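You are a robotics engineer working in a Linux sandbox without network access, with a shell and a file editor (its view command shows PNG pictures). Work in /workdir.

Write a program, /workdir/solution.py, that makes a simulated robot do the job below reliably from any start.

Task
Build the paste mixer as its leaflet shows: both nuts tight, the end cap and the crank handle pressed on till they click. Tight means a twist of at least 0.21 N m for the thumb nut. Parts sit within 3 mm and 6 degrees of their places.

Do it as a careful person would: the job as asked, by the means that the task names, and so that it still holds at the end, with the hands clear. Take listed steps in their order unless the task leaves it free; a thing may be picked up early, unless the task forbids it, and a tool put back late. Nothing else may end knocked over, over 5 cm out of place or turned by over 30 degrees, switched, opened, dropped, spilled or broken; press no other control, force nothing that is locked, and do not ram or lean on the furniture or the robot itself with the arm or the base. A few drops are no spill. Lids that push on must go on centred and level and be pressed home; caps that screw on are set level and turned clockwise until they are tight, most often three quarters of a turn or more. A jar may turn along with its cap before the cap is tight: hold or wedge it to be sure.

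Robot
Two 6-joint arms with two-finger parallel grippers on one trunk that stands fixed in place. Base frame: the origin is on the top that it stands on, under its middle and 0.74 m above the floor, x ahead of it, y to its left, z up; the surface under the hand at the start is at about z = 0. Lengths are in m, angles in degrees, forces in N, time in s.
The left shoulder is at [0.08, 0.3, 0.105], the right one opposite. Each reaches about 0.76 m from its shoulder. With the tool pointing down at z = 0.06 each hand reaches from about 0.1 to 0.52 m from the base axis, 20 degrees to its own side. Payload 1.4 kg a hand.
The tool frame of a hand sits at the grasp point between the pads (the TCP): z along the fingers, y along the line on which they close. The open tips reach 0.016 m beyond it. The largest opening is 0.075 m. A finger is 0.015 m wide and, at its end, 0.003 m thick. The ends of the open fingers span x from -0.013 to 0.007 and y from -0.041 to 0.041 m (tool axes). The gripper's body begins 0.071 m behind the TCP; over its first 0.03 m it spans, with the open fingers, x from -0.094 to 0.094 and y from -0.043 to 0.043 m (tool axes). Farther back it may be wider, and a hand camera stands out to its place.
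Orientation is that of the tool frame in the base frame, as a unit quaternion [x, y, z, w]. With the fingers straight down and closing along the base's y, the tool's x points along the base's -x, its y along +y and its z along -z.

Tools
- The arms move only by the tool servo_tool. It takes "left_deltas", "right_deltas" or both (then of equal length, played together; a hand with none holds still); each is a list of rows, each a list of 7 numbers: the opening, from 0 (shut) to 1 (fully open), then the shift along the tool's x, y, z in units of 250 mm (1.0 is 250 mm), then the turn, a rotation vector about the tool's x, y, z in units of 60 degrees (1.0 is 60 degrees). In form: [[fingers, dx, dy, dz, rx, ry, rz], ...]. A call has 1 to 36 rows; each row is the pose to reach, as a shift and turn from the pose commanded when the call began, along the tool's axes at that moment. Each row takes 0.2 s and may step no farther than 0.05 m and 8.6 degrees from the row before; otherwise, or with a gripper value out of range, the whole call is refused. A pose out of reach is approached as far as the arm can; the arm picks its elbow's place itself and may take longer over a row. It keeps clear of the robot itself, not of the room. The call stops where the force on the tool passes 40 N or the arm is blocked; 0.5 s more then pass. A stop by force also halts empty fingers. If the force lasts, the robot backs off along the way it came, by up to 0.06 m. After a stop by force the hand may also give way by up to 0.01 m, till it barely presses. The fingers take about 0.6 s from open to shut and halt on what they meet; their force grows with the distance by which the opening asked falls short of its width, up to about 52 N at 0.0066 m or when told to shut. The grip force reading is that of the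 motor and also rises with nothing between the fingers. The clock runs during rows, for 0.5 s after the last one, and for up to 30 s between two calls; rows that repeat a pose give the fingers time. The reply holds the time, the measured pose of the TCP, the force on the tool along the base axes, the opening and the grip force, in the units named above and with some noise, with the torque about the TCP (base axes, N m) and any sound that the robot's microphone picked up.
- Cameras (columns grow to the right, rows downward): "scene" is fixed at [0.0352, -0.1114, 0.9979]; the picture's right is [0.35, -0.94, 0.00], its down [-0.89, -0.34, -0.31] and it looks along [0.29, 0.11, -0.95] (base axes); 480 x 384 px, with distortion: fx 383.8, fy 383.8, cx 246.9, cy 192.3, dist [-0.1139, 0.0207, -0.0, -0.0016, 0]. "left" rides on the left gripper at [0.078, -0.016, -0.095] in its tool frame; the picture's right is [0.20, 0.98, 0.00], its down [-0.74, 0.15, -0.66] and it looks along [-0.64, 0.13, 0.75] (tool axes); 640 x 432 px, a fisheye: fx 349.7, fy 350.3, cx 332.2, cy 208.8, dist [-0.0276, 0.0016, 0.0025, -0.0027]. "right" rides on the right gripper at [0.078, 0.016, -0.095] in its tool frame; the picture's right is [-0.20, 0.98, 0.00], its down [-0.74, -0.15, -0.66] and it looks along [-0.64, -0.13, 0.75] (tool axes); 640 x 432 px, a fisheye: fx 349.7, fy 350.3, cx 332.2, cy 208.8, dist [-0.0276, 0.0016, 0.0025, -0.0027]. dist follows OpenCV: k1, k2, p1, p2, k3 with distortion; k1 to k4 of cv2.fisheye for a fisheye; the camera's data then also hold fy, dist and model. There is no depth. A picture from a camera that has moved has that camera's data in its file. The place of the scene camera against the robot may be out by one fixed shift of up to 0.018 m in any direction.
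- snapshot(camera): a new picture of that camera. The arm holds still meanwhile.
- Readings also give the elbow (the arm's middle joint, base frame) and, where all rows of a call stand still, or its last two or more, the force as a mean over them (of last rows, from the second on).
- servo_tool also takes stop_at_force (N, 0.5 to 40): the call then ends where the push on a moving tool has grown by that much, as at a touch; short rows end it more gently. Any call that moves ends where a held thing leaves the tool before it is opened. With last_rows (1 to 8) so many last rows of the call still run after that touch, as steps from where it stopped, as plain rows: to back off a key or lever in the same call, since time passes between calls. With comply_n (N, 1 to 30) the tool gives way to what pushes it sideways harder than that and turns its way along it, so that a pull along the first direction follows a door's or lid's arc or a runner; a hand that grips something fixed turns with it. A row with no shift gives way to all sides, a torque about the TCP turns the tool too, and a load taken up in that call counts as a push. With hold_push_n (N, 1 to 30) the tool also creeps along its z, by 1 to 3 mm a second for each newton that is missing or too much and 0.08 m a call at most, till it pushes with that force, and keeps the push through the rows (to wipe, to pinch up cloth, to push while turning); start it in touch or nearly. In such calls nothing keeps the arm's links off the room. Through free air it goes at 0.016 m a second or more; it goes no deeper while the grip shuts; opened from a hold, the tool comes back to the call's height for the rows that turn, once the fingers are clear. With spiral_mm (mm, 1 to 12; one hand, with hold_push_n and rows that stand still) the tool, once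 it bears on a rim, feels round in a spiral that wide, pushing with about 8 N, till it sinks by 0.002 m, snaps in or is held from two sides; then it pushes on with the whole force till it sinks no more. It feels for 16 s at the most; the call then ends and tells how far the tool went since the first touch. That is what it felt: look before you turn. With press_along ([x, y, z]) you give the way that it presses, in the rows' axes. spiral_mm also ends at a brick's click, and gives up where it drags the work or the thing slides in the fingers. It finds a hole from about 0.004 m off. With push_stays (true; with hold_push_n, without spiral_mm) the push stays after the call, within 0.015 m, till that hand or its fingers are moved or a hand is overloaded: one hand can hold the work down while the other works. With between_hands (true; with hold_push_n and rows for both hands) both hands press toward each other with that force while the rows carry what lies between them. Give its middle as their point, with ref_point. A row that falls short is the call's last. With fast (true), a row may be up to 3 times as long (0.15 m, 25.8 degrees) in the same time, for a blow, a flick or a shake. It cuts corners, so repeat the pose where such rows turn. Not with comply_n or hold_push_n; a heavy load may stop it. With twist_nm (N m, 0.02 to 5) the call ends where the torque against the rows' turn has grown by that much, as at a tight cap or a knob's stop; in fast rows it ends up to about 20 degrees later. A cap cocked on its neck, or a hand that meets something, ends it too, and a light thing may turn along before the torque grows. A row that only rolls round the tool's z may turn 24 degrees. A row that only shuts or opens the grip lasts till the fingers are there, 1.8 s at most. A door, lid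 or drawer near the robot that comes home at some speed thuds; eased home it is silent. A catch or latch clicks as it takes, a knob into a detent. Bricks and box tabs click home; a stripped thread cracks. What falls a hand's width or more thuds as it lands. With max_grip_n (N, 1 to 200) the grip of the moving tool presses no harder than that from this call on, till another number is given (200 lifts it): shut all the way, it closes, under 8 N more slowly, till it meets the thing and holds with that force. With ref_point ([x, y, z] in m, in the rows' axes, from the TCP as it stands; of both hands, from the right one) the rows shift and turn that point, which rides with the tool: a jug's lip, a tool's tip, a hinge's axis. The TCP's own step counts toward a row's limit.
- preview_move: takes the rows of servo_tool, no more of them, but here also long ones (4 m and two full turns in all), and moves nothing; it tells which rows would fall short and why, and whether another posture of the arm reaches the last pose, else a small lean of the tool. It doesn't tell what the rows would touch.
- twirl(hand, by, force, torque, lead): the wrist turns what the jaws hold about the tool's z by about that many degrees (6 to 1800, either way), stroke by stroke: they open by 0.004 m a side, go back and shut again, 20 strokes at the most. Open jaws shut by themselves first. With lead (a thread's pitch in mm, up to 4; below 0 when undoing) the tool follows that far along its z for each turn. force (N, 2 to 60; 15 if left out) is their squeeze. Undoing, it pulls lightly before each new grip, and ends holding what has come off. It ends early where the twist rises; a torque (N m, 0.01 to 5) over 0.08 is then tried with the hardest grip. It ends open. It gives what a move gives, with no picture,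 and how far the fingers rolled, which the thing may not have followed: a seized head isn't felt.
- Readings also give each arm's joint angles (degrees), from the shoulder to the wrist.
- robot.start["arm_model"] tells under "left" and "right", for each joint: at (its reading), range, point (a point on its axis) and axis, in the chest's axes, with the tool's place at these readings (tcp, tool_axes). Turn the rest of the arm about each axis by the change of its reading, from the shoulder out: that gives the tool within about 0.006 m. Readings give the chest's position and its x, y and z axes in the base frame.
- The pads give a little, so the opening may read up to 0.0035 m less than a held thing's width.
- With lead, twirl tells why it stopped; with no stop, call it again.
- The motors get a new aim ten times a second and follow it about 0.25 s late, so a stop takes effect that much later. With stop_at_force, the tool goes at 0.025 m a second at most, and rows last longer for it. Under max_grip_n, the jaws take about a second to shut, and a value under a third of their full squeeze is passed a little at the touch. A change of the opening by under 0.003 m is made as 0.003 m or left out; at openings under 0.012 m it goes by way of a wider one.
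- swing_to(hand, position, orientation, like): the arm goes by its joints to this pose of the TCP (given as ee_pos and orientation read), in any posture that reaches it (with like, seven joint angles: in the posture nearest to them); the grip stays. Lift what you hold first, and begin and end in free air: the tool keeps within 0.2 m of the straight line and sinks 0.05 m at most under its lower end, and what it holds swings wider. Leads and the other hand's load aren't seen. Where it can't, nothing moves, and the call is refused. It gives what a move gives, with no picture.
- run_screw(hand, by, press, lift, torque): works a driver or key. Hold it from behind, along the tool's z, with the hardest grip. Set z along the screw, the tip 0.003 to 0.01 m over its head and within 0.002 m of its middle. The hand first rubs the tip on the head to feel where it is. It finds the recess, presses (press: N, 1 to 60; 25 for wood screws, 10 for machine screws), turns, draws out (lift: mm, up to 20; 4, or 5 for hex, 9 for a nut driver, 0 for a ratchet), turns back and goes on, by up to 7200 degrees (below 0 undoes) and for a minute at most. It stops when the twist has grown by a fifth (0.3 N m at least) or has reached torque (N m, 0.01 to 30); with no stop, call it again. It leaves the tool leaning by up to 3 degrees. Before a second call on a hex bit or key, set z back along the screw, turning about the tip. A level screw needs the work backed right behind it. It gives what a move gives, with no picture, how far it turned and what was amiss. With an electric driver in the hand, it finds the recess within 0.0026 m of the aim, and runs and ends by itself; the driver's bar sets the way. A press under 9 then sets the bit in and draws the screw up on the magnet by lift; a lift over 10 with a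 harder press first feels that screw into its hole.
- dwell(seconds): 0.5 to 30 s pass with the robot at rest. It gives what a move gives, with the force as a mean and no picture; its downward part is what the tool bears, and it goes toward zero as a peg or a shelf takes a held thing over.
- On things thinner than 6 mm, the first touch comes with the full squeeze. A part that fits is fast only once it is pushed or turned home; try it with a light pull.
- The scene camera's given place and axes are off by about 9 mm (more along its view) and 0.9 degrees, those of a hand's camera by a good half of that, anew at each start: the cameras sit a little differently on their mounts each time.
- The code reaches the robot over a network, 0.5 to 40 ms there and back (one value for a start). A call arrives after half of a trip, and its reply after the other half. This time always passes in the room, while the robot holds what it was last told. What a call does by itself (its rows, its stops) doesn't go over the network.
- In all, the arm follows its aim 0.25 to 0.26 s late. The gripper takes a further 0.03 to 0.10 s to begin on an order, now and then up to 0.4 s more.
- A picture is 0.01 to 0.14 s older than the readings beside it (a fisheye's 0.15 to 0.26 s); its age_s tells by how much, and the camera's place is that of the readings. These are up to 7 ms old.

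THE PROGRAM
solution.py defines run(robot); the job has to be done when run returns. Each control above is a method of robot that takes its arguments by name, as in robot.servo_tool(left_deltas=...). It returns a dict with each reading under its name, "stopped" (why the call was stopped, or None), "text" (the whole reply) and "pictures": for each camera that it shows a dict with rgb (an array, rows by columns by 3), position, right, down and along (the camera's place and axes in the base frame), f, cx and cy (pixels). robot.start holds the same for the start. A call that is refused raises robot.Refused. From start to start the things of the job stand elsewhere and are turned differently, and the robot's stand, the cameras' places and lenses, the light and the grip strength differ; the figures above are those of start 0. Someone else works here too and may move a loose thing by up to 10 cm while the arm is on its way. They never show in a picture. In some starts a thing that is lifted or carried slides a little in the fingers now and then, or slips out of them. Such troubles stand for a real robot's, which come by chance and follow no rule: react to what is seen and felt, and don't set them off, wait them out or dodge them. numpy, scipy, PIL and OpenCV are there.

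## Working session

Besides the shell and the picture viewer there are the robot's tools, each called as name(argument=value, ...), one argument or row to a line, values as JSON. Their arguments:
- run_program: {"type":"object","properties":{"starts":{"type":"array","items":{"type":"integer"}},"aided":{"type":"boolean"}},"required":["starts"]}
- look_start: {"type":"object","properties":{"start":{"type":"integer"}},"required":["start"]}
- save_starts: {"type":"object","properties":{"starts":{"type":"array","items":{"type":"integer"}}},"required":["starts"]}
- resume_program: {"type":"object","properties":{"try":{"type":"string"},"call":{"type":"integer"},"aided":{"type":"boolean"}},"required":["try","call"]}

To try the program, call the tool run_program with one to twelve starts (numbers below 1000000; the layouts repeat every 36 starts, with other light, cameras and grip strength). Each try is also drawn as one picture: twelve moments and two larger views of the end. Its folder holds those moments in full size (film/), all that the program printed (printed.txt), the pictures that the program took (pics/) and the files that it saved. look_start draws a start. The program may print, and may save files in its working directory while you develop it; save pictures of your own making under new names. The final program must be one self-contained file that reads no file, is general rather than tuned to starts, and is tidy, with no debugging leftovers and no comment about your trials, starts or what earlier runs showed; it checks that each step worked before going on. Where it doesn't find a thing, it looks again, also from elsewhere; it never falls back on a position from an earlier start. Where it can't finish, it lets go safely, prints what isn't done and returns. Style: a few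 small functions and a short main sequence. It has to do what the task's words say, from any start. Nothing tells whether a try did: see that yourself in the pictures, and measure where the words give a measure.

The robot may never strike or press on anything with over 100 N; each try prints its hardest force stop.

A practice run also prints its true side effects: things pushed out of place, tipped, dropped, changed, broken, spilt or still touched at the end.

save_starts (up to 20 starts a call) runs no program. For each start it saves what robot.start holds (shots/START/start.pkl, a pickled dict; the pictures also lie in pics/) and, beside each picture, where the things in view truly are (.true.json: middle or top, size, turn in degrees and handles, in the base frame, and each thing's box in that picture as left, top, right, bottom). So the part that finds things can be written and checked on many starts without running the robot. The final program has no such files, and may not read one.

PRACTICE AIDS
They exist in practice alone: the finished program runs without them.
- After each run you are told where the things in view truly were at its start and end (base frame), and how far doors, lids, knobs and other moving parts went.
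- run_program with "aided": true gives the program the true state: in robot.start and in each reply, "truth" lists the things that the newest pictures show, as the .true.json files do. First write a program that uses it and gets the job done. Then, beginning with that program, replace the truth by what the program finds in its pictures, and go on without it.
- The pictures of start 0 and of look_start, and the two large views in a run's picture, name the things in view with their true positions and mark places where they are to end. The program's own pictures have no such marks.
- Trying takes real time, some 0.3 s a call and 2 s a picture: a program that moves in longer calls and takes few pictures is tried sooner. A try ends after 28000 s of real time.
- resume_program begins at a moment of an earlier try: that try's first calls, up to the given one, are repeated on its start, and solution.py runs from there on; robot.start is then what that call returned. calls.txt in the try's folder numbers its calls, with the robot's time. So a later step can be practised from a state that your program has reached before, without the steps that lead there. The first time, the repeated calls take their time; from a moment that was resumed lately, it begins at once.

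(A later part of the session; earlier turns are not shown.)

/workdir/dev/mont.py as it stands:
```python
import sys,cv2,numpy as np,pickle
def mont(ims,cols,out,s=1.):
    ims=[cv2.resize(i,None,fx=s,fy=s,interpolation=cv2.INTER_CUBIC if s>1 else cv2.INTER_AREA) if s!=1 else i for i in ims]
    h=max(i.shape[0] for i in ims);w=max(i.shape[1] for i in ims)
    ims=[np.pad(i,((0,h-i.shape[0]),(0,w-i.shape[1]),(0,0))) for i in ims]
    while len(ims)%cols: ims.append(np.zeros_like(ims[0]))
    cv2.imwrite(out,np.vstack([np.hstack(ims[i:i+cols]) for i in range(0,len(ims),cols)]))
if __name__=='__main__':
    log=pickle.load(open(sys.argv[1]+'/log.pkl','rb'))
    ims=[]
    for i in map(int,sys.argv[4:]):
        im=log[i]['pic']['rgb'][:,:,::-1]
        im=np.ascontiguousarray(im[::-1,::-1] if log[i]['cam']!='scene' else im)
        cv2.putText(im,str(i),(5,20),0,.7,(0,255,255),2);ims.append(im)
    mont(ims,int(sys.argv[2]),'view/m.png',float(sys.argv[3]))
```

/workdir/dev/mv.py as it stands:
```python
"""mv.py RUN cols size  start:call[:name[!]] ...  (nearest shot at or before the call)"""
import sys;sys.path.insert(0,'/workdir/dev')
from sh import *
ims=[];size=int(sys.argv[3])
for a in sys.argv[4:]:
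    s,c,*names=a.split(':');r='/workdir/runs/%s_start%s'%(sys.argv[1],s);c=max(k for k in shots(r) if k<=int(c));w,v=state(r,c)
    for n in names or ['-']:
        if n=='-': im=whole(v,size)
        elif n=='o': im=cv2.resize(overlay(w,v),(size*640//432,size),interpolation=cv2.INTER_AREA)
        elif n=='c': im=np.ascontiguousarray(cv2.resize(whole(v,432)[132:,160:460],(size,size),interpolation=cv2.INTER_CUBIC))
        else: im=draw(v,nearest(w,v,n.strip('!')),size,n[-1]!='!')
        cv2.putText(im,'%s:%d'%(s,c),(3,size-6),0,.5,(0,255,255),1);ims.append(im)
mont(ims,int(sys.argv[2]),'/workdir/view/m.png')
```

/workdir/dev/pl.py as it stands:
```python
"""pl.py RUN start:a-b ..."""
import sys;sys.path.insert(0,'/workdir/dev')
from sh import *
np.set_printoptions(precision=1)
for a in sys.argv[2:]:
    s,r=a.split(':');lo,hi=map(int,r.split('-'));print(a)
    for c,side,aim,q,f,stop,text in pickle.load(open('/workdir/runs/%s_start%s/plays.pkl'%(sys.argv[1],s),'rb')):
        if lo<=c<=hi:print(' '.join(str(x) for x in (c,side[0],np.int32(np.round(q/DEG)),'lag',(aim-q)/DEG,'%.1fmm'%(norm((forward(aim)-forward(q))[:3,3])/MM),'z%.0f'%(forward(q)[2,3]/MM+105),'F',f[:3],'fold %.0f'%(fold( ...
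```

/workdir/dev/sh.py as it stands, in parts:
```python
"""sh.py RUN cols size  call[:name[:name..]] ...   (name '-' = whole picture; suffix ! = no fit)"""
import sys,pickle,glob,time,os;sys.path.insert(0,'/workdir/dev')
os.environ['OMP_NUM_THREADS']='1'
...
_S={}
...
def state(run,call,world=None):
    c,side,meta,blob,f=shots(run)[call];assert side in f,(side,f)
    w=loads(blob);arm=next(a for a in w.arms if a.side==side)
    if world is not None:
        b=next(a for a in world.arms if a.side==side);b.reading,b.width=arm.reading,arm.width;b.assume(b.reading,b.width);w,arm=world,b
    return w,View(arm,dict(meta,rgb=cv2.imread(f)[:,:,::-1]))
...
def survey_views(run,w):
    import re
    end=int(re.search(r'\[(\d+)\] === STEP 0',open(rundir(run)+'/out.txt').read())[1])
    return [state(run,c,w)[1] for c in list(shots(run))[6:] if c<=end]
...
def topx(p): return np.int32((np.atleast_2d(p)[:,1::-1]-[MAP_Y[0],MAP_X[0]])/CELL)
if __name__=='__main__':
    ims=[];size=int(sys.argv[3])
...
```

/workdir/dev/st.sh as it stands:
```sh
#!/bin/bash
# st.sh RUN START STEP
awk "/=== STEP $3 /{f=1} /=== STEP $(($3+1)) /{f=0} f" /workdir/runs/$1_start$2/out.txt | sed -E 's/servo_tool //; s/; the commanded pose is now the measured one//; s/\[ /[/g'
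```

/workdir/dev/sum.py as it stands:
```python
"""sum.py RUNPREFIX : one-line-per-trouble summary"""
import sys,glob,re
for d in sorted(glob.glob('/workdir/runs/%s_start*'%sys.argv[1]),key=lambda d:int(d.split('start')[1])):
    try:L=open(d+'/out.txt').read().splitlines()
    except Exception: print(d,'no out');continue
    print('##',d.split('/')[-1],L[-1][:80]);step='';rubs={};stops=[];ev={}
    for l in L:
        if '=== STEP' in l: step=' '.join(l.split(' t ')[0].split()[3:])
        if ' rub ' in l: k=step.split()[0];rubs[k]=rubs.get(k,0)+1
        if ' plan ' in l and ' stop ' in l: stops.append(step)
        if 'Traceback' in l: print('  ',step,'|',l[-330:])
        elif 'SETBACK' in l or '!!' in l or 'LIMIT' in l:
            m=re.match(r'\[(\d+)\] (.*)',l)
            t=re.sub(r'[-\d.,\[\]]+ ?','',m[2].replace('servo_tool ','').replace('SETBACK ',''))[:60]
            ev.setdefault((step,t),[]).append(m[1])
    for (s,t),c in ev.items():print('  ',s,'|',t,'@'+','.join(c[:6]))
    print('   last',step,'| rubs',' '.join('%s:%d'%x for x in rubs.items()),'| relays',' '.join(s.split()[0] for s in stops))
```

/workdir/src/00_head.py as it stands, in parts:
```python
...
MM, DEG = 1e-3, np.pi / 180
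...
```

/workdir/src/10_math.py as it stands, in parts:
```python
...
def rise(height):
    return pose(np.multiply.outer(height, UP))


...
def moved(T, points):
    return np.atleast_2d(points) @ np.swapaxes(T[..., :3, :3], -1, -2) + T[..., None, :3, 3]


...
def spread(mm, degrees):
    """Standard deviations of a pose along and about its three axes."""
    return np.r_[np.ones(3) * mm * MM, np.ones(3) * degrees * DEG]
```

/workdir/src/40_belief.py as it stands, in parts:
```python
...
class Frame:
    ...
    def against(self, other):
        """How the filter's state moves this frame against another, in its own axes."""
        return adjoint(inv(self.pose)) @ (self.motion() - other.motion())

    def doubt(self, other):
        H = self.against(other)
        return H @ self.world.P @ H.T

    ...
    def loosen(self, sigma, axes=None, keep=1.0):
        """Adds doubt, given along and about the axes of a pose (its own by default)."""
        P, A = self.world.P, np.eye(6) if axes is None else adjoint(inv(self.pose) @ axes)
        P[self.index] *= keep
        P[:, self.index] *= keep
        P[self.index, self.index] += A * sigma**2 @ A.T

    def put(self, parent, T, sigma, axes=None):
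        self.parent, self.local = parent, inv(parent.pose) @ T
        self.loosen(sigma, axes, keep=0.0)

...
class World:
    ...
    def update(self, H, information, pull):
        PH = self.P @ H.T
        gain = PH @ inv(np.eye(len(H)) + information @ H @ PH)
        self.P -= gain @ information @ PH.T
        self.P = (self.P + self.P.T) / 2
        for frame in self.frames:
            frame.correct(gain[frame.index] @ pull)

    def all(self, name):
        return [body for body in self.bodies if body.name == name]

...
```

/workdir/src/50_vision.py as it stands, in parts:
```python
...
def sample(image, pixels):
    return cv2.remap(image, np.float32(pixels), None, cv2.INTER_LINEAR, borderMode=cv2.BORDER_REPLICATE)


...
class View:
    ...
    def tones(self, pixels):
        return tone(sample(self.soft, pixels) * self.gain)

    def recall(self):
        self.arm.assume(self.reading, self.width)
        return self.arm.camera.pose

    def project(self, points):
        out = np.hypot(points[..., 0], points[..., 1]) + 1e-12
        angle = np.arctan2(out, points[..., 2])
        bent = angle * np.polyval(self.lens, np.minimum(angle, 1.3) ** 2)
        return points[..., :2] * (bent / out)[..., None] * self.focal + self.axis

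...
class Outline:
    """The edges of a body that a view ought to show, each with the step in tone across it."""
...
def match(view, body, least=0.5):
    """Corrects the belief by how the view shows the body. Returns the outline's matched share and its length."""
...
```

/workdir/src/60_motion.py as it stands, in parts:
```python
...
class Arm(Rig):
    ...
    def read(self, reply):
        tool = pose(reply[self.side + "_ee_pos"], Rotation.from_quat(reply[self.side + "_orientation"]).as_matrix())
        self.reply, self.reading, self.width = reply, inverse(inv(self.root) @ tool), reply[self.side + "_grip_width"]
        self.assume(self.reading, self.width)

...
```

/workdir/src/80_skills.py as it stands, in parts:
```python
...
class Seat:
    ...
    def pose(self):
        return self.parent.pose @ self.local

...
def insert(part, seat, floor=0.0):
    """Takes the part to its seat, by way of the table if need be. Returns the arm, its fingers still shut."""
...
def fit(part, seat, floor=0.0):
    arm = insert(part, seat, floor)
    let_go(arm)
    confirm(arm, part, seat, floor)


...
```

```bash
cd /workdir; python3 dev/sum.py 027 | cut -c1-200; for s in 36 37 38 39 48 49 50 54; do echo "# $s"; dev/st.sh 027 $s 2 | grep -E "ANGLE|plan|down|TOP" | sed -E 's/^\[[0-9]+\] //' | tr '\n' ' ' | sed 's/ANGLE/\nANGLE/g' | cut -c1-220; echo; done
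```

```text
## 027_start36 [371] END t 401 real 474 cpu 35
   last 3 deck | rubs 1:11 2:10 | relays 
## 027_start37 [518] END t 529 real 653 cpu 37
   2 bowl | the bowl does not go down @369
   last 3 deck | rubs 2:50 | relays 
## 027_start38 [604] END t 625 real 743 cpu 43
   2 bowl | the bowl does not go down @433
   last 3 deck | rubs 0:17 1:10 2:60 | relays 
## 027_start39 [412] END t 466 real 532 cpu 36
   2 bowl | the bowl was not where it had been seen @240
   last 3 deck | rubs 1:8 2:30 | relays 
## 027_start48 [469] END t 502 real 621 cpu 40
   2 bowl | the bowl does not go down @319
   last 3 deck | rubs 1:1 2:50 | relays 
## 027_start49 [360] END t 394 real 476 cpu 38
   last 3 deck | rubs 0:1 2:10 | relays 
## 027_start50 [469] END t 489 real 589 cpu 41
   2 bowl | the bowl does not go down @319
   last 3 deck | rubs 2:50 | relays 
## 027_start54 [1238] END t 1214 real 1500 cpu 66
   2 bowl | the bowl was not where it had been seen @266
   2 bowl | the bowl does not go down @438,585,764,949,1122
   2 bowl | LIMIT @1238
   last 2 bowl | rubs 1:3 2:220 | relays 0
# 36

ANGLE 19 plan bowl left cost 0.5 2 tilt 19 down [-1.9 -0. 0.2] | err [-2.6 0.9 -1.8] tilt 0/4 TOP 0.2 0 10 | err [-1. -1. 0.] tilt 0/0 
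ANGLE 11 plan bowl left cost 0.3 2 tilt 15 down [0.4 1.2 3.2] | err [-2. 1.8 2.2] tilt 0/3 
ANGLE 15 plan bowl left cost 0.4 2 tilt 18 down [-0.6 1.2 1.4] | err [-1.9 1.3 1.4] tilt 0/1 TOP 0.2 10 25 | err [-2. -0.9 0. ] tilt 0/0 

# 37

ANGLE 15 plan bowl right cost 0.3 2 tilt 18 down [1.5 -0.3 0.7] | err [1. 1.1 0.7] tilt 0/1 TOP 0.2 0 10 | err [0.1 -1. 0. ] tilt 0/0 
ANGLE 19 plan bowl right cost 0.4 2 tilt 21 down [1. -0.5 -0.6] | err [1. -0.3 -2.6] tilt 0/4 
ANGLE 11 plan bowl right cost 0.3 2 tilt 15 SETBACK the bowl does not go down 
ANGLE 15 plan bowl right cost 0.3 2 tilt 18 down [-0. -0.4 0. ] | err [3.2 1.1 0. ] tilt 0/1 TOP 0.2 0 10 | err [2.9 1.2 -0. ] tilt 0/0 
ANGLE 19 plan bowl right cost 0.4 2 tilt 21 down [-2.4 -2.5 -2.6] | err [2.7 0.2 -4.6] tilt 1/4 
ANGLE 11 plan bowl right cost 0.3 2 tilt 15 down [1.4 1.1 2.9] | err [2.8 1.8 1.9] tilt 0/3 TOP 0.2 10 25 | err [2.9 1.2 -0. ] tilt 0/0 

# 38

ANGLE 15 plan bowl left cost 0.6 2 tilt 15 down [1. -0.5 1.2] | err [1.5 -1.2 1.2] tilt 0/0 TOP 0.2 0 10 | err [1. -2. 0.] tilt 0/0 
ANGLE 19 plan bowl right cost 0.5 2 tilt 21 down [-1.1 -2.2 -0.1] | err [0.9 -1. -2.1] tilt 1/4 
ANGLE 11 plan bowl left cost 0.3 2 tilt 11 SETBACK the bowl does not go down 
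ANGLE 11 plan bowl left cost 0.3 2 tilt 11 down [-0.1 -1.7 3.6] | err [2.5 -1.1 2.6] tilt 0/3 TOP 0.2 0 10 | err [2. -2. 0.] tilt 0/0 
ANGLE 15 plan bowl left cost 0.4 2 tilt 15 down [2.3 -0.1 1.5] | err [1. 0.1 1.5] tilt 0/1 
ANGLE 19 plan bowl right cost 0.5 2 tilt 21 down [-1.8 -3.5 -2.5] | err [2.2 1.4 -4.5] tilt 1/5 TOP 0.2 10 25 | err [-1. 2. 0.] tilt 0/0 

# 39

ANGLE 19 plan bowl right cost 0.5 2 tilt 21 
ANGLE 15 plan bowl right cost 0.4 2 tilt 18 down [-0.7 -0.9 -0.7] | err [1.4 2. -1.7] tilt 0/1 TOP 0.2 0 10 | err [1. 3. 0.] tilt 0/0 
ANGLE 19 plan bowl left cost 0.5 2 tilt 21 down [-0.4 -1.1 -1. ] | err [-0.4 -1.8 -3. ] tilt 0/4 
ANGLE 11 plan bowl left cost 0.3 2 tilt 15 down [0.9 -0.1 3.6] | err [-0.5 -1.3 2.6] tilt 0/2 TOP 0.2 10 25 | err [-1. -1. 0.] tilt 0/0 

# 48

ANGLE 11 plan bowl left cost 0.5 2 tilt 11 SETBACK the bowl does not go down 
ANGLE 15 plan bowl left cost 0.4 2 tilt 18 down [-1.3 -0.2 0.6] | err [-1.9 1.8 0.6] tilt 0/1 TOP 0.2 0 10 | err [-1. -0. 0.] tilt 0/0 
ANGLE 19 plan bowl left cost 0.4 2 tilt 21 down [-0.2 0.7 -1. ] | err [-0.5 -0.6 -3. ] tilt 0/5 
ANGLE 11 plan bowl left cost 0.3 2 tilt 15 down [-0.9 1.3 3. ] | err [-2.5 2.2 2. ] tilt 0/2 TOP 0.2 10 25 | err [-3.1 1.9 0. ] tilt 0/0 

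# 49

ANGLE 15 plan bowl left cost 0.6 2 tilt 15 down [0.2 0.5 1.8] | err [-1.5 1.7 1.8] tilt 0/1 TOP 0.2 0 10 | err [-2. 3. -0.] tilt 0/0 
ANGLE 19 plan bowl left cost 0.6 2 tilt 21 down [1.8 -0.8 -1.7] | err [-0.9 0.3 -3.7] tilt 0/4 
ANGLE 11 plan bowl left cost 0.4 2 tilt 15 down [-2.2 0.5 3.3] | err [-0.6 -0. 2.3] tilt 1/3 TOP 0.2 10 25 | err [-1. -1. 0.] tilt 0/0 

# 50

ANGLE 11 plan bowl left cost 0.4 2 tilt 11 SETBACK the bowl does not go down 
ANGLE 15 plan bowl left cost 0.4 2 tilt 15 down [1.8 0.2 1.9] | err [1.7 -1.9 1.9] tilt 0/0 TOP 0.2 0 10 | err [0.7 -3.1 0. ] tilt 0/0 
ANGLE 19 plan bowl right cost 0.4 2 tilt 21 down [0.2 -0.8 1.5] | err [0.7 -0.5 -0.5] tilt 0/4 
ANGLE 11 plan bowl right cost 0.3 2 tilt 15 down [0.4 1.5 3.4] | err [1.3 1. 2.4] tilt 1/1 TOP 0.2 10 25 | err [2. -0.2 0. ] tilt 0/0 

# 54

ANGLE 19 plan bowl left cost 0.7 2 tilt 21 
ANGLE 15 plan bowl left cost 0.6 2 tilt 15 down [0.3 -0.5 1.8] | err [2.1 2.6 1.8] tilt 0/1 TOP 0.2 0 10 | err [1. 2. 0.] tilt 0/0 
ANGLE 19 plan bowl left cost 0.6 2 tilt 21 down [-1.8 1.3 -0.4] | err [0.4 -1. -2.4] tilt 0/4 
ANGLE 11 plan bowl left cost 0.5 2 tilt 11 SETBACK the bowl does not go down 
ANGLE 19 plan bowl left cost 0.6 2 tilt 21 down [-2.5 1.6 -0.9] | err [-0.2 -0.6 -2.9] tilt 1/5 TOP 0.2 0 10 | err [-2. -3. 0.] tilt 0/0 
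ANGLE 11 plan bowl left cost 0.5 2 tilt 11 SETBACK the bowl does not go down 
ANGLE 15 plan bowl left cost 0.5 2 tilt 18 down [1.4 0.5 1.4] | err [0.2 -0. 0.4] tilt 1/1 TOP 0.2 0 10 | err [-0. -4. 0.] tilt 0/0 
ANGLE 19 plan bowl left cost 0.6 2 tilt 21 down [-2.5 1.3 -1.2] | err [2.5 -1.5 -3.2] tilt 1/4 
ANGLE 11 plan bowl left cost 0.5 2 tilt 11 SETBACK the bowl does not go down 
ANGLE 15 plan bowl left cost 0.5 2 tilt 18 down [2.5 -0.5 2.3] | err [-0.2 0.3 1.3] tilt 1/2 TOP 0.2 0 10 | err [-1. -4. 0.] tilt 0/0 
ANGLE 19 plan bowl left cost 0.6 2 tilt 21 down [-4.3 1.6 -2.1] | err [1.6 -1.1 -4.1] tilt 1/4 
ANGLE 11 plan bowl left cost 0.5 2 tilt 11 SETBACK the bowl does not go down 
ANGLE 11 plan bowl left cost 0.3 2 tilt 11 down [0.6 0.7 3.1] | err [-0.8 -1.6 2.1] tilt 0/3 TOP 0.2 0 10 | err [-1. -2. 0.] tilt 0/0 
ANGLE 15 plan bowl left cost 0.5 2 tilt 18 SETBACK the bowl does not go down 
ANGLE 15 plan bowl left cost 0.5 2 tilt 18 down [1.7 -0.3 1.7] | err [-0.1 0.5 -0.3] tilt 1/4 TOP 0.2 0 10 | err [-2. 0. -0.] tilt 0/0 
ANGLE 19 plan bowl left cost 0.6 2 tilt 21 down [-2.4 0.6 -0.9] | err [2.1 -1.4 -2.9] tilt 0/4 
ANGLE 11 plan bowl left cost 0.5 2 tilt 11 
```

```bash
cd /workdir; python3 dev/mv.py 027 3 360 $(for s in 37 38 50; do dev/st.sh 027 $s 2 | grep -E "TOP" | tail -2 | sed -E "s/^\[([0-9]+)\].*/$s:\1/";  dev/st.sh 027 $s 2 | grep -E "held" | tail -1 | sed -E "s/^\[([0-9]+)\].*/$s:\1/"; done)
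```

```text
(no output)
```

View /workdir/view/m.png

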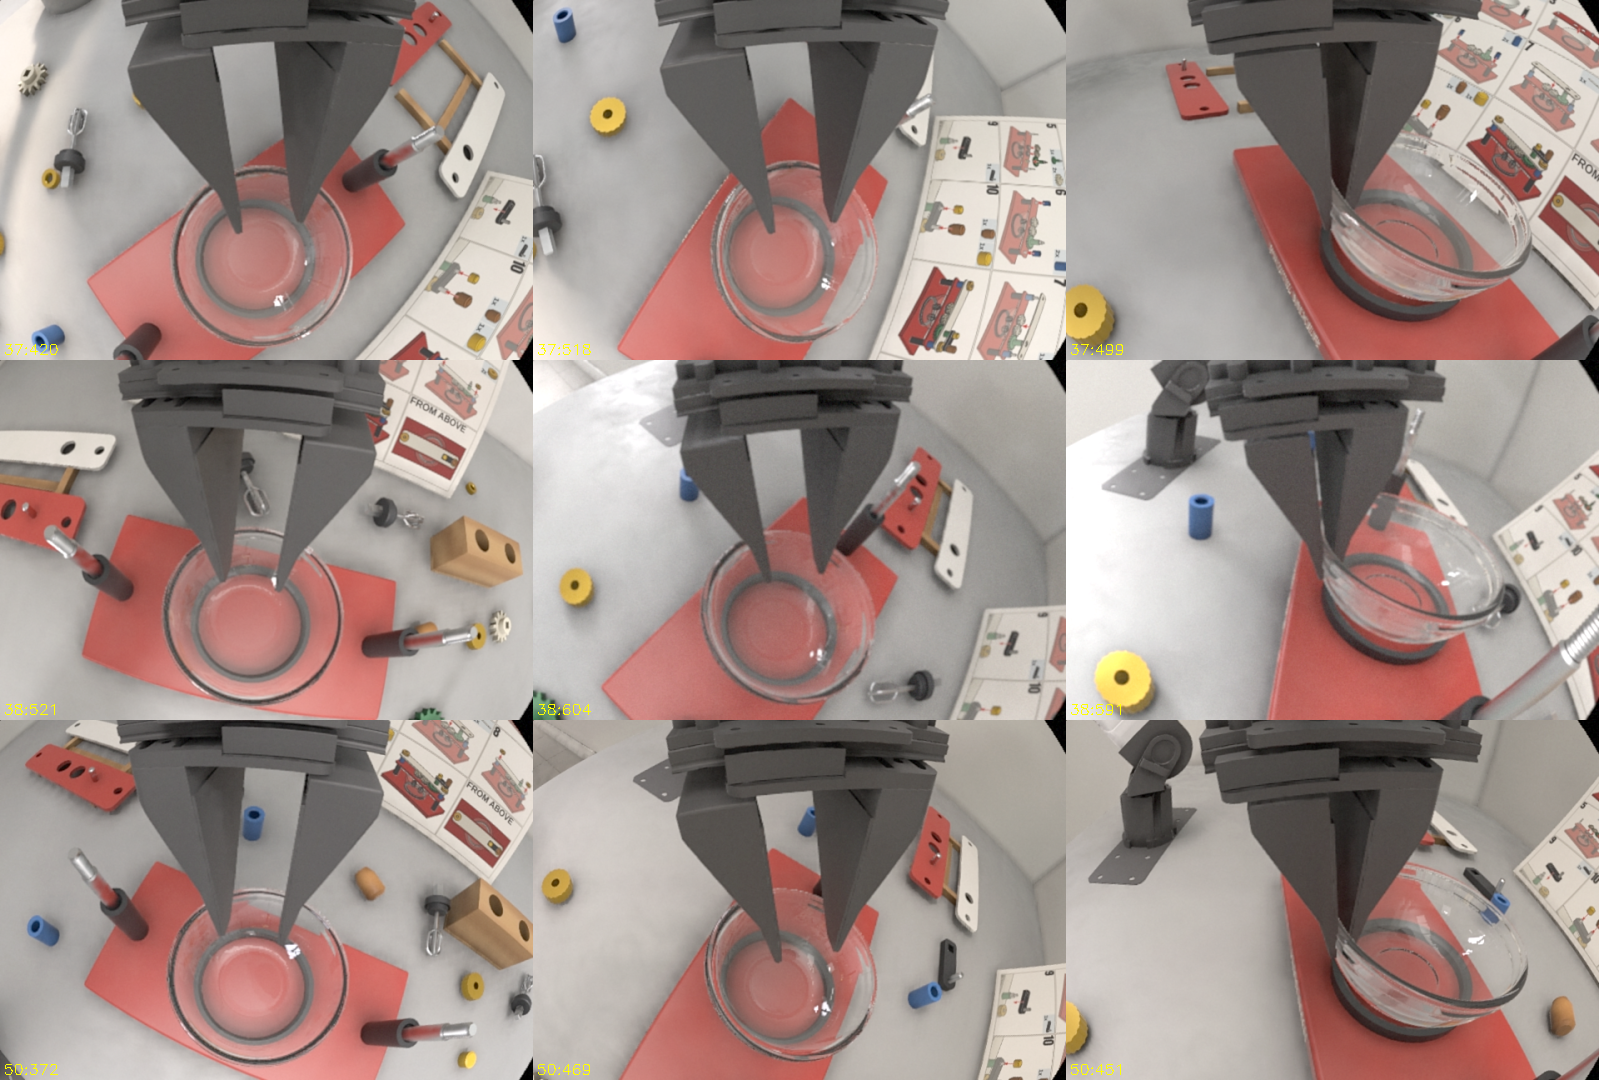

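```bash
cd /workdir; cat > dev/bw.py <<'E'
import sys,re;sys.path.insert(0,'/workdir/dev')
from sh import *
import sh
sh.note=lambda *a:None
def tops(kind='TOP'):
    for run in sorted(glob.glob('/workdir/runs/027*')):
        L=open(run+'/out.txt').read().splitlines()
        for i,l in enumerate(L):
            m=re.match(r'\[(\d+)\] TOP (\S+) (\d+) (\d+) \| err \[(.*)\]',l)
            if not m:continue
            c=int(m[1])
            if kind=='FITTED':c=int(re.match(r'\[(\d+)\]',[x for x in L[:i] if 'FITTED' in x][-1])[1])
            w,v=state(run,c);base,bowl=w.all('base')[0],w.all('bowl')[0]
            true=-np.array(m[5].split(),float)*MM*[1,1,0]
            yield run[-2:]+':'+m[1],int(m[3]),w,v,base,bowl,true
        sh._S.clear()
if __name__=='__main__':
    rows=[]
    for n,sl,w,v,base,bowl,true in tops():
        s=match(v,base)[0]
        r,a=np.meshgrid(np.arange(48,62,.2)*MM,np.arange(0,360,.5)*DEG,indexing='ij')
        p=np.dstack([r*np.cos(a),r*np.sin(a),0*r+.063])+true
        im=np.ascontiguousarray(sample(v.rgb,v.project(moved(inv(v.recall())@base.pose,p)))[:,:,::-1]);im=np.uint8(255*np.clip(im/200,0,1)**.7);im[43,::12]=(0,255,0)
        cv2.putText(im,'%s %d %.2f'%(n,sl,s),(3,66),0,.4,(0,255,255));rows.append(im)
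    mont(rows,2,'view/m.png')
E
python3 dev/bw.py
```

```text
(no output)
```

View /workdir/view/m.png

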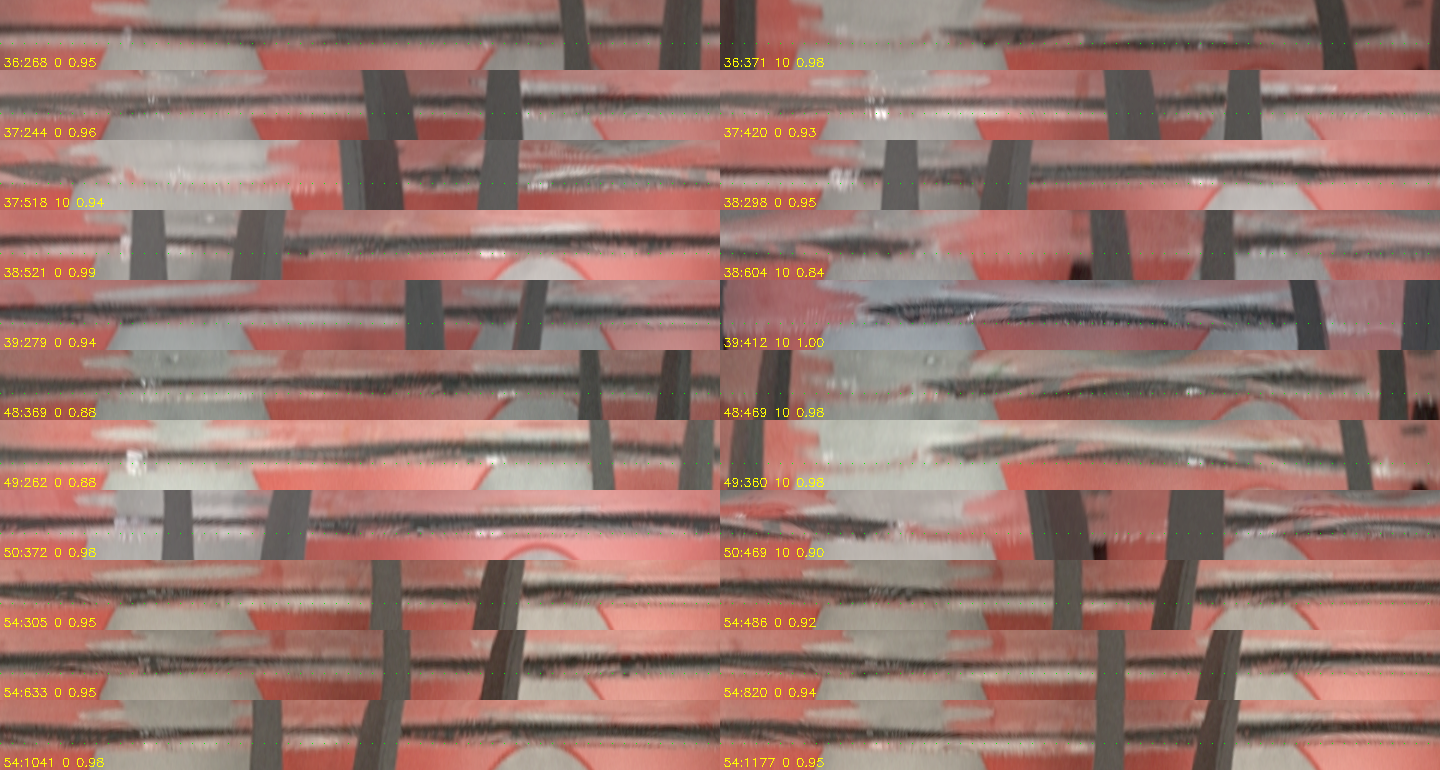

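```bash
cd /workdir; cat > dev/t5.py <<'E'
import sys;sys.path.insert(0,'/workdir/dev')
from bw import *
for n,sl,w,v,base,bowl,true in tops():
    match(v,base);out=[]
    bowl.put(base,base.pose@rise(.016),spread([3,3,0],0))
    for k in range(2):
        o=Outline(v,bowl);s=o.fit(bowl.doubt(v.arm.camera));w.update(bowl.against(v.arm.camera),o.information,o.pull)
        out+=[round(s,2),(bowl.local[:2,3]-true[:2])/MM]
        bowl.loosen(spread([1,1,0],0))
    ang=np.radians(np.arange(0,360,4));ring=np.c_[np.cos(ang),np.sin(ang),0*ang]
    sh_=np.dstack(np.meshgrid(*2*[np.arange(-8,8.1,.25)],63)).reshape(-1,1,3)*MM
    px=v.project(moved(inv(v.recall())@base.pose,sh_+54.7*MM*ring));ok=sample(v.clear,px).min(0)>0
    d=v.tones(px)[:,ok,0].mean(1)
    print(n,sl,true[:2]/MM,*out,'dark',(sh_[d.argmin(),0,:2]-true[:2])/MM,ok.mean().round(2))
E
python3 dev/t5.py
```

```text
36:268 0 [1. 1.] 0.55 [ 0.12 -0.46] 0.54 [ 0.13 -0.47] dark [-0.5  -0.25] 0.57
36:371 10 [2.  0.9] 0.42 [-1.27 -0.95] 0.45 [-1.23 -0.96] dark [-1.75 -1.9 ] 0.63
37:244 0 [-0.1  1. ] 0.51 [ 1.19 -0.08] 0.51 [ 1.21 -0.08] dark [-0.15  0.25] 0.54
37:420 0 [-2.9 -1.2] 0.44 [ 0.74 -0.27] 0.45 [ 0.76 -0.18] dark [-0.35 -0.05] 0.57
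37:518 10 [-2.9 -1.2] 0.49 [ 0.65 -1.05] 0.51 [-0.11 -1.47] dark [ 7.4 -6.8] 0.57
38:298 0 [-1.  2.] 0.5 [-0.57 -0.16] 0.56 [-0.48 -0.09] dark [-0.5   0.75] 0.56
38:521 0 [-2.  2.] 0.41 [-0.11 -1.06] 0.41 [-0.19 -0.99] dark [-0.5  0. ] 0.59
38:604 10 [ 1. -2.] 0.49 [1.4  0.23] 0.51 [1.49 0.25] dark [1.75 0.5 ] 0.61
39:279 0 [-1. -3.] 0.45 [ 0.13 -0.12] 0.46 [ 0.02 -0.27] dark [-0.25 -0.75] 0.58
39:412 10 [1. 1.] 0.55 [-0.42 -0.54] 0.52 [-0.4  -0.54] dark [-1.  -0.5] 0.63
48:369 0 [1. 0.] 0.48 [ 0.89 -0.56] 0.45 [ 1.   -0.37] dark [0.5 0. ] 0.61
48:469 10 [ 3.1 -1.9] 0.55 [-0.78 -0.21] 0.54 [-0.69 -0.25] dark [-0.6   0.65] 0.71
49:262 0 [ 2. -3.] 0.39 [-0.18  0.7 ] 0.41 [-0.37  0.64] dark [0.5 0.5] 0.57
49:360 10 [1. 1.] 0.47 [ 0.39 -0.85] 0.46 [ 0.47 -0.89] dark [ 0.25 -0.5 ] 0.68
50:372 0 [-0.7  3.1] 0.47 [0.68 0.37] 0.5 [0.75 0.36] dark [-0.3  0.4] 0.59
50:469 10 [-2.   0.2] 0.49 [0.97 0.04] 0.5 [0.92 0.02] dark [0.5  1.05] 0.56
54:305 0 [-1. -2.] 0.43 [-0.27  0.29] 0.51 [0.07 0.55] dark [-0.5  0. ] 0.56
54:486 0 [2. 3.] 0.51 [-1.33 -0.08] 0.54 [-1.32 -0.04] dark [-1.25  0.25] 0.6
54:633 0 [0. 4.] 0.51 [ 0.35 -0.11] 0.52 [ 0.34 -0.09] dark [-0.5  0. ] 0.56
54:820 0 [1. 4.] 0.6 [-0.33  0.82] 0.53 [-0.38  0.71] dark [-0.5  0.5] 0.57
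54:1041 0 [1. 2.] 0.41 [-0.29  0.35] 0.45 [-0.24  0.41] dark [-0.25  0.75] 0.58
54:1177 0 [ 2. -0.] 0.42 [-0.65  0.38] 0.49 [-0.2   0.83] dark [-1.    0.25] 0.57
```

```bash
cd /workdir; dev/st.sh 027 50 2 | grep -vE " rub " | sed -n '22,40p' | cut -c1-150; python3 dev/pl.py 027 50:346-367 | cut -c1-120; dev/st.sh 027 38 0 | cut -c1-150
```

```text
[342] gripped bowl width 4.3 off [-1. -0.8 -2.2] | err [0.9 0.4 -0.3] tilt 0/1
[345] held 1.00 [0. 0. 0. -0. -0. 0.] w 4.3 mixer 1.00 | err [0.6 1. 2. ] tilt 0/1
[349] held 1.00 [-0. 0. 0.1 -0. 0. -0. ] w 4.3 mixer 0.65 | err [2.1 -1.9 2.1] tilt 1/1
[355] held 1.00 [0. 0. 0. -0. 0. -0.] w 4.3 mixer 0.72 | err [1. -1.9 1.7] tilt 0/1
[362] sunk [2.3 -1.9 1.9] twist 0 [0.7, -0.5, 2.6] | err [2.4 -1.7 1.9] tilt 1/1
[365] down [1.8 0.2 1.9] | err [1.7 -1.9 1.9] tilt 0/0
[369] FITTED bowl 0.60 [2.7 1.5 0.5 -0.3 -0.4 0.8] | err [1.4 -0.2 0.5] tilt 0/0
[372] TOP 0.2 0 10 | err [0.7 -3.1 0. ] tilt 0/0
[372] ANGLE 19
[372] plan bowl right cost 0.4 2 tilt 21
[377] seen 1.04
[380] seen 0.91
[385] gripped bowl width 3.2 off [-1.3 -0.5 -2.3] | err [1.9 -2.2 -3.2] tilt 0/4
[388] held 1.00 [0. 0. 0.5 -0. 0. 0. ] w 3.2 mixer 0.52 | err [1. -1.5 -0.3] tilt 1/4
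[392] held 1.00 [0. 0. 0.2 -0. -0. 0. ] w 3.2 mixer 0.69 | err [0.6 -1.2 -0.1] tilt 1/3
[397] held 1.00 [-0. 0. -0. -0. 0. 0.] w 3.2 mixer 0.64 | err [0.9 -0.5 -0.1] tilt 1/3
[401] sunk [-0. 6.4 1.7] twist 0 [0.9, 3.8, 1.9] | err [0.4 -0.6 -0.3] tilt 2/6
[405] down [0.2 -0.8 1.5] | err [0.7 -0.5 -0.5] tilt 0/4
[409] jolt base 0.35 -> 0.72
50:346-367
346 l [-22 16 98 67 15 5] lag [ 0. 0.2 -0.4 0.2 0.8 0.2] 2.5mm z79 F [-4.2 2.7 -3.3] fold 67 
347 l [-22 16 98 67 14 5] lag [-0. 0.2 -0.2 0.2 0.8 0.2] 2.3mm z76 F [-0.2 0.6 0.4] fold 67 
350 l [-22 16 98 67 14 5] lag [-0.1 0.1 0. 0.1 0.9 0.2] 3.1mm z76 F [-0.3 0.2 -0.5] fold 67 
351 l [-22 16 99 66 15 5] lag [-0. -0. -0.3 0.4 1.1 0.1] 3.9mm z74 F [ 4.6 -1.6 0.1] fold 66 
352 l [-22 17 99 67 15 5] lag [-0. -0.1 -0.4 0.4 0.9 0.2] 3.7mm z74 F [-0.3 0. -3. ] fold 66 
353 l [-22 17 99 66 15 5] lag [-0.1 -0. -0.1 0.3 1. 0. ] 3.9mm z72 F [-0.2 0.1 -0.7] fold 66 
356 l [-22 17 99 66 15 5] lag [-0.1 0. -0. 0.3 1. 0. ] 3.8mm z72 F [ 0.2 -0.4 -0.8] fold 66 
357 l [-22 17 99 66 15 5] lag [-0.1 -0.2 -0.3 0.4 1.2 0.1] 4.6mm z71 F [-5.2 1.7 -3.4] fold 65 
358 l [-22 17 99 66 15 5] lag [ 0. -0.3 -0.3 0.3 1.3 0.1] 4.9mm z71 F [-1.6 1. -2.1] fold 65 
359 l [-21 17 99 66 16 5] lag [-0.3 -0.4 -0.1 0.1 0.9 -0. ] 4.8mm z72 F [ 1.2 0.4 -1.2] fold 66 
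360 l [-22 17 100 65 16 5] lag [-0.1 -0.3 0.3 -0.2 0.9 -0. ] 3.0mm z67 F [ 2.7 -0.3 -0.3] fold 64 
361 l [-22 17 101 64 16 5] lag [-0.1 -0.4 0.5 -0.4 0.9 -0.1] 3.4mm z61 F [ 1.3 -0.1 0.7] fold 63 
362 l [-22 17 101 63 16 5] lag [-0.1 0.3 0.8 -0.7 0.4 -0.1] 4.8mm z61 F [ 0.7 -0.5 2.6] fold 62 
363 l [-22 17 101 64 16 5] lag [-0. -0.2 -0.5 0.3 0.5 -0.1] 3.8mm z62 F [-1.4 -0.4 -1.7] fold 61 
364 l [-22 17 101 64 16 5] lag [-0.1 -0.1 -0.4 0.3 0.7 -0.1] 3.9mm z62 F [-0.4 -0.5 -1.6] fold 62 
365 l [-22 17 101 63 16 5] lag [-0. 0. -0. 0.2 0.7 -0.1] 2.4mm z61 F [ 1.2 -0.6 0.1] fold 62 
366 l [-22 17 101 63 16 5] lag [-0.2 -0.1 0.1 -0. -0. -0.1] 1.0mm z61 F [-1.4 1.4 -0.5] fold 63 
367 l [-21 16 95 71 15 5] lag [-0. -0.2 -0.4 0.1 0. -0.1] 2.9mm z94 F [-1.1 0.5 -1.6] fold 74 
[115] === STEP 0 long sleeve t 139 real 205 cpu 31
[115] plan long sleeve right cost 4.3 2 tilt 50
[119] seen 0.69
[122] seen 0.63
[129] gripped long sleeve width 19.0 off [-1. 0.2 -2.7] | err [-3.1 2.4 -2. ] tilt 0/1
[132] held 0.98 [-1.6 -0.1 -1.3 0.4 0.4 -0.2] w 19.0 mixer 1.00 | err [-2.2 0.3 1.1] tilt 0/1
[136] held 0.95 [0. -0. -0.1 0.2 -0.1 0.1] w 19.0 mixer 1.00 | err [-2. 0.9 1.2] tilt 1/1
[142] held 0.96 [-0. -0. -0. 0.2 -0.1 0.2] w 19.0 mixer 1.00 | err [-2.1 1.9 1.7] tilt 0/1
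[155] sunk [2. 3.8 50.3] twist 0 [0.3, 1.4, 0.9] | err [-3.4 2.7 1.3] tilt 1/1
[156] rub [3.2 2.7 49.1 0.5 -0.4 -0.2]
[157] rub [1.1 2.6 47.7 0.4 -0.3 0.1]
[159] sunk [1.2 3.9 42.8] twist 0 [1.0, 1.7, 0.9] | err [-3.4 2.1 1.8] tilt 1/1
[160] rub [2.5 3.1 41.4 0.8 -0.4 0. ]
[161] rub [0.9 2.9 40.4 0.5 -0. -0.1]
[163] sunk [1.4 4.1 35. ] twist 0 [0.6, 1.6, -0.3] | err [-3.5 1.2 2. ] tilt 1/1
[164] rub [3.6 2.8 33.9 0.8 -0.4 -0.3]
[165] rub [1. 2.6 32.8 0.3 0.1 -0. ]
[167] sunk [0.9 4.5 28.8] twist 0 [3.3, 5.3, 0.6] | err [-4. 0.8 1.8] tilt 1/1
[168] rub [2.3 3.5 27.5 0.8 -0.3 -0.2]
[169] rub [1.4 2.8 26.1 0.4 -0.1 -0. ]
[171] sunk [2. 4.2 21.7] twist 0 [0.3, 0.6, 1.8] | err [-3.6 1.9 1.7] tilt 1/1
[172] rub [2.5 3.7 21.4 0.9 -0.3 -0. ]
[173] rub [1.4 3.3 20.8 0.7 -0.2 0.2]
[174] rub [2.8 3.3 19.6 0.6 -0.2 -0.3]
[176] sunk [1.5 4.4 13.4] twist 0 [0.9, 1.2, 0.7] | err [-3.9 1.4 1.4] tilt 1/1
[177] rub [2. 4. 12.9 1. -0.4 -0. ]
[178] rub [1. 3.3 12.1 0.5 -0.1 0.1]
[179] rub [4.3 2.6 10.6 0.5 -0.2 -0.5]
[181] sunk [1.3 4.7 4.9] twist 0 [0.7, 1.0, 0.8] | err [-4.1 1.3 0.9] tilt 1/1
[182] rub [1.7 4.5 4.9 1.1 -0.4 -0.1]
[183] rub [0.7 3.5 3.7 0.5 0. 0.2]
[184] rub [3.7 3.3 2.3 0.6 -0.2 -0.3]
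[185] sunk [1.7 4.6 1.6] twist 0 [0.9, 1.1, 0.6] | err [-4. 1.6 1.6] tilt 1/1
[189] FITTED long sleeve 0.65 [3.1 2.8 -0.7 1. -0.2 -0. ] | err [-1.4 3. -0.7] tilt 1/0
```

```bash
cd /workdir; ls -la src dev | head -80; wc -l src/*.py
```

```text
dev:
total 224
drwxr-xr-x  2 agent agent 4096 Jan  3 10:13 .
drwxr-xr-x 10 agent agent 4096 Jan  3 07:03 ..
-rw-r--r--  1 agent agent 3522 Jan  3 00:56 an.py
-rw-r--r--  1 agent agent  777 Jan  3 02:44 balls.py
-rw-r--r--  1 agent agent 3208 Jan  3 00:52 base0.py
-rw-r--r--  1 agent agent  573 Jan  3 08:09 basetrack.py
-rw-r--r--  1 agent agent 3857 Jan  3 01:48 batch.py
-rw-r--r--  1 agent agent  666 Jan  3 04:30 build.py
-rw-r--r--  1 agent agent 1248 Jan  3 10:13 bw.py
-rw-r--r--  1 agent agent 2827 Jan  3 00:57 cal1.py
-rw-r--r--  1 agent agent 1276 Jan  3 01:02 cal2.py
-rw-r--r--  1 agent agent 2113 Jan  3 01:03 cal3.py
-rw-r--r--  1 agent agent 1513 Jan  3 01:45 collect.py
-rw-r--r--  1 agent agent  576 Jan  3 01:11 crop.py
-rw-r--r--  1 agent agent  845 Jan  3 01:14 crop2.py
-rw-r--r--  1 agent agent  859 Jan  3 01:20 dims.py
-rw-r--r--  1 agent agent  699 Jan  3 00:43 e1.py
-rw-r--r--  1 agent agent 1142 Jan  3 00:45 e2.py
-rw-r--r--  1 agent agent 2749 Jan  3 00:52 e3.py
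-rw-r--r--  1 agent agent  808 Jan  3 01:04 e4.py
-rw-r--r--  1 agent agent 1371 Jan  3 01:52 e5.py
-rw-r--r--  1 agent agent 1216 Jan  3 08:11 e6.py
-rw-r--r--  1 agent agent  516 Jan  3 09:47 e7.py
-rw-r--r--  1 agent agent  238 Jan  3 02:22 ed.py
-rw-r--r--  1 agent agent 1740 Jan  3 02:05 fake.py
-rw-r--r--  1 agent agent 3364 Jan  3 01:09 fing.py
-rw-r--r--  1 agent agent 3353 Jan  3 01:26 fing2.py
-rw-r--r--  1 agent agent 4608 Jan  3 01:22 fitdims.py
-rw-r--r--  1 agent agent 5097 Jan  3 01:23 fitdims2.py
-rw-r--r--  1 agent agent 4611 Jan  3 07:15 hooks.py
-rw-r--r--  1 agent agent  801 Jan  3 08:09 jolts.py
-rw-r--r--  1 agent agent 2171 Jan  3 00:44 kin.py
-rw-r--r--  1 agent agent  863 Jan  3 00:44 mont.py
-rw-r--r--  1 agent agent  822 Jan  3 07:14 mv.py
-rw-r--r--  1 agent agent 2000 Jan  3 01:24 off.py
-rw-r--r--  1 agent agent  604 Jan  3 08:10 pl.py
-rw-r--r--  1 agent agent 1996 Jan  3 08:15 pt.py
-rw-r--r--  1 agent agent  720 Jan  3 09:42 seen.py
-rw-r--r--  1 agent agent 3752 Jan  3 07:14 sh.py
-rw-r--r--  1 agent agent 1493 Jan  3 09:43 sq0.py
-rw-r--r--  1 agent agent 1796 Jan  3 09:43 sq1.py
-rwxr-xr-x  1 agent agent  211 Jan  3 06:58 st.sh
-rw-r--r--  1 agent agent  958 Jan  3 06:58 stat.py
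-rw-r--r--  1 agent agent 1081 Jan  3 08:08 sum.py
-rw-r--r--  1 agent agent 2163 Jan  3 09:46 sv.py
-rw-r--r--  1 agent agent  128 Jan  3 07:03 svall.sh
-rw-r--r--  1 agent agent  700 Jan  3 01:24 t1.py
-rw-r--r--  1 agent agent  366 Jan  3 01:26 t2.py
-rw-r--r--  1 agent agent  714 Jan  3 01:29 t3.py
-rw-r--r--  1 agent agent  523 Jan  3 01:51 t4.py
-rw-r--r--  1 agent agent  810 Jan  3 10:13 t5.py
-rw-r--r--  1 agent agent 4616 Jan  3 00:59 vis.py

src:
total 120
drwxr-xr-x  2 agent agent  4096 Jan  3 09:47 .
drwxr-xr-x 10 agent agent  4096 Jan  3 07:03 ..
-rw-r--r--  1 agent agent   611 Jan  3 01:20 00_head.py
-rw-r--r--  1 agent agent  1590 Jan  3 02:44 10_math.py
-rw-r--r--  1 agent agent  2974 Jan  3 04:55 20_kin.py
-rw-r--r--  1 agent agent  5893 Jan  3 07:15 30_shapes.py
-rw-r--r--  1 agent agent  4264 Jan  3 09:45 35_kit.py
-rw-r--r--  1 agent agent  6702 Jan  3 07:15 40_belief.py
-rw-r--r--  1 agent agent 10267 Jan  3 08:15 50_vision.py
-rw-r--r--  1 agent agent  8513 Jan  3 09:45 55_find.py
-rw-r--r--  1 agent agent 10252 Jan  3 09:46 60_motion.py
-rw-r--r--  1 agent agent  9479 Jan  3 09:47 65_plan.py
-rw-r--r--  1 agent agent  7362 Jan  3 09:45 70_look.py
-rw-r--r--  1 agent agent 14496 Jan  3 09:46 80_skills.py
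-rw-r--r--  1 agent agent  3421 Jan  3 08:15 90_main.py
   18 src/00_head.py
   58 src/10_math.py
   63 src/20_kin.py
  110 src/30_shapes.py
   68 src/35_kit.py
  172 src/40_belief.py
  194 src/50_vision.py
  161 src/55_find.py
  206 src/60_motion.py
  167 src/65_plan.py
  163 src/70_look.py
  339 src/80_skills.py
   92 src/90_main.py
 1811 total
```

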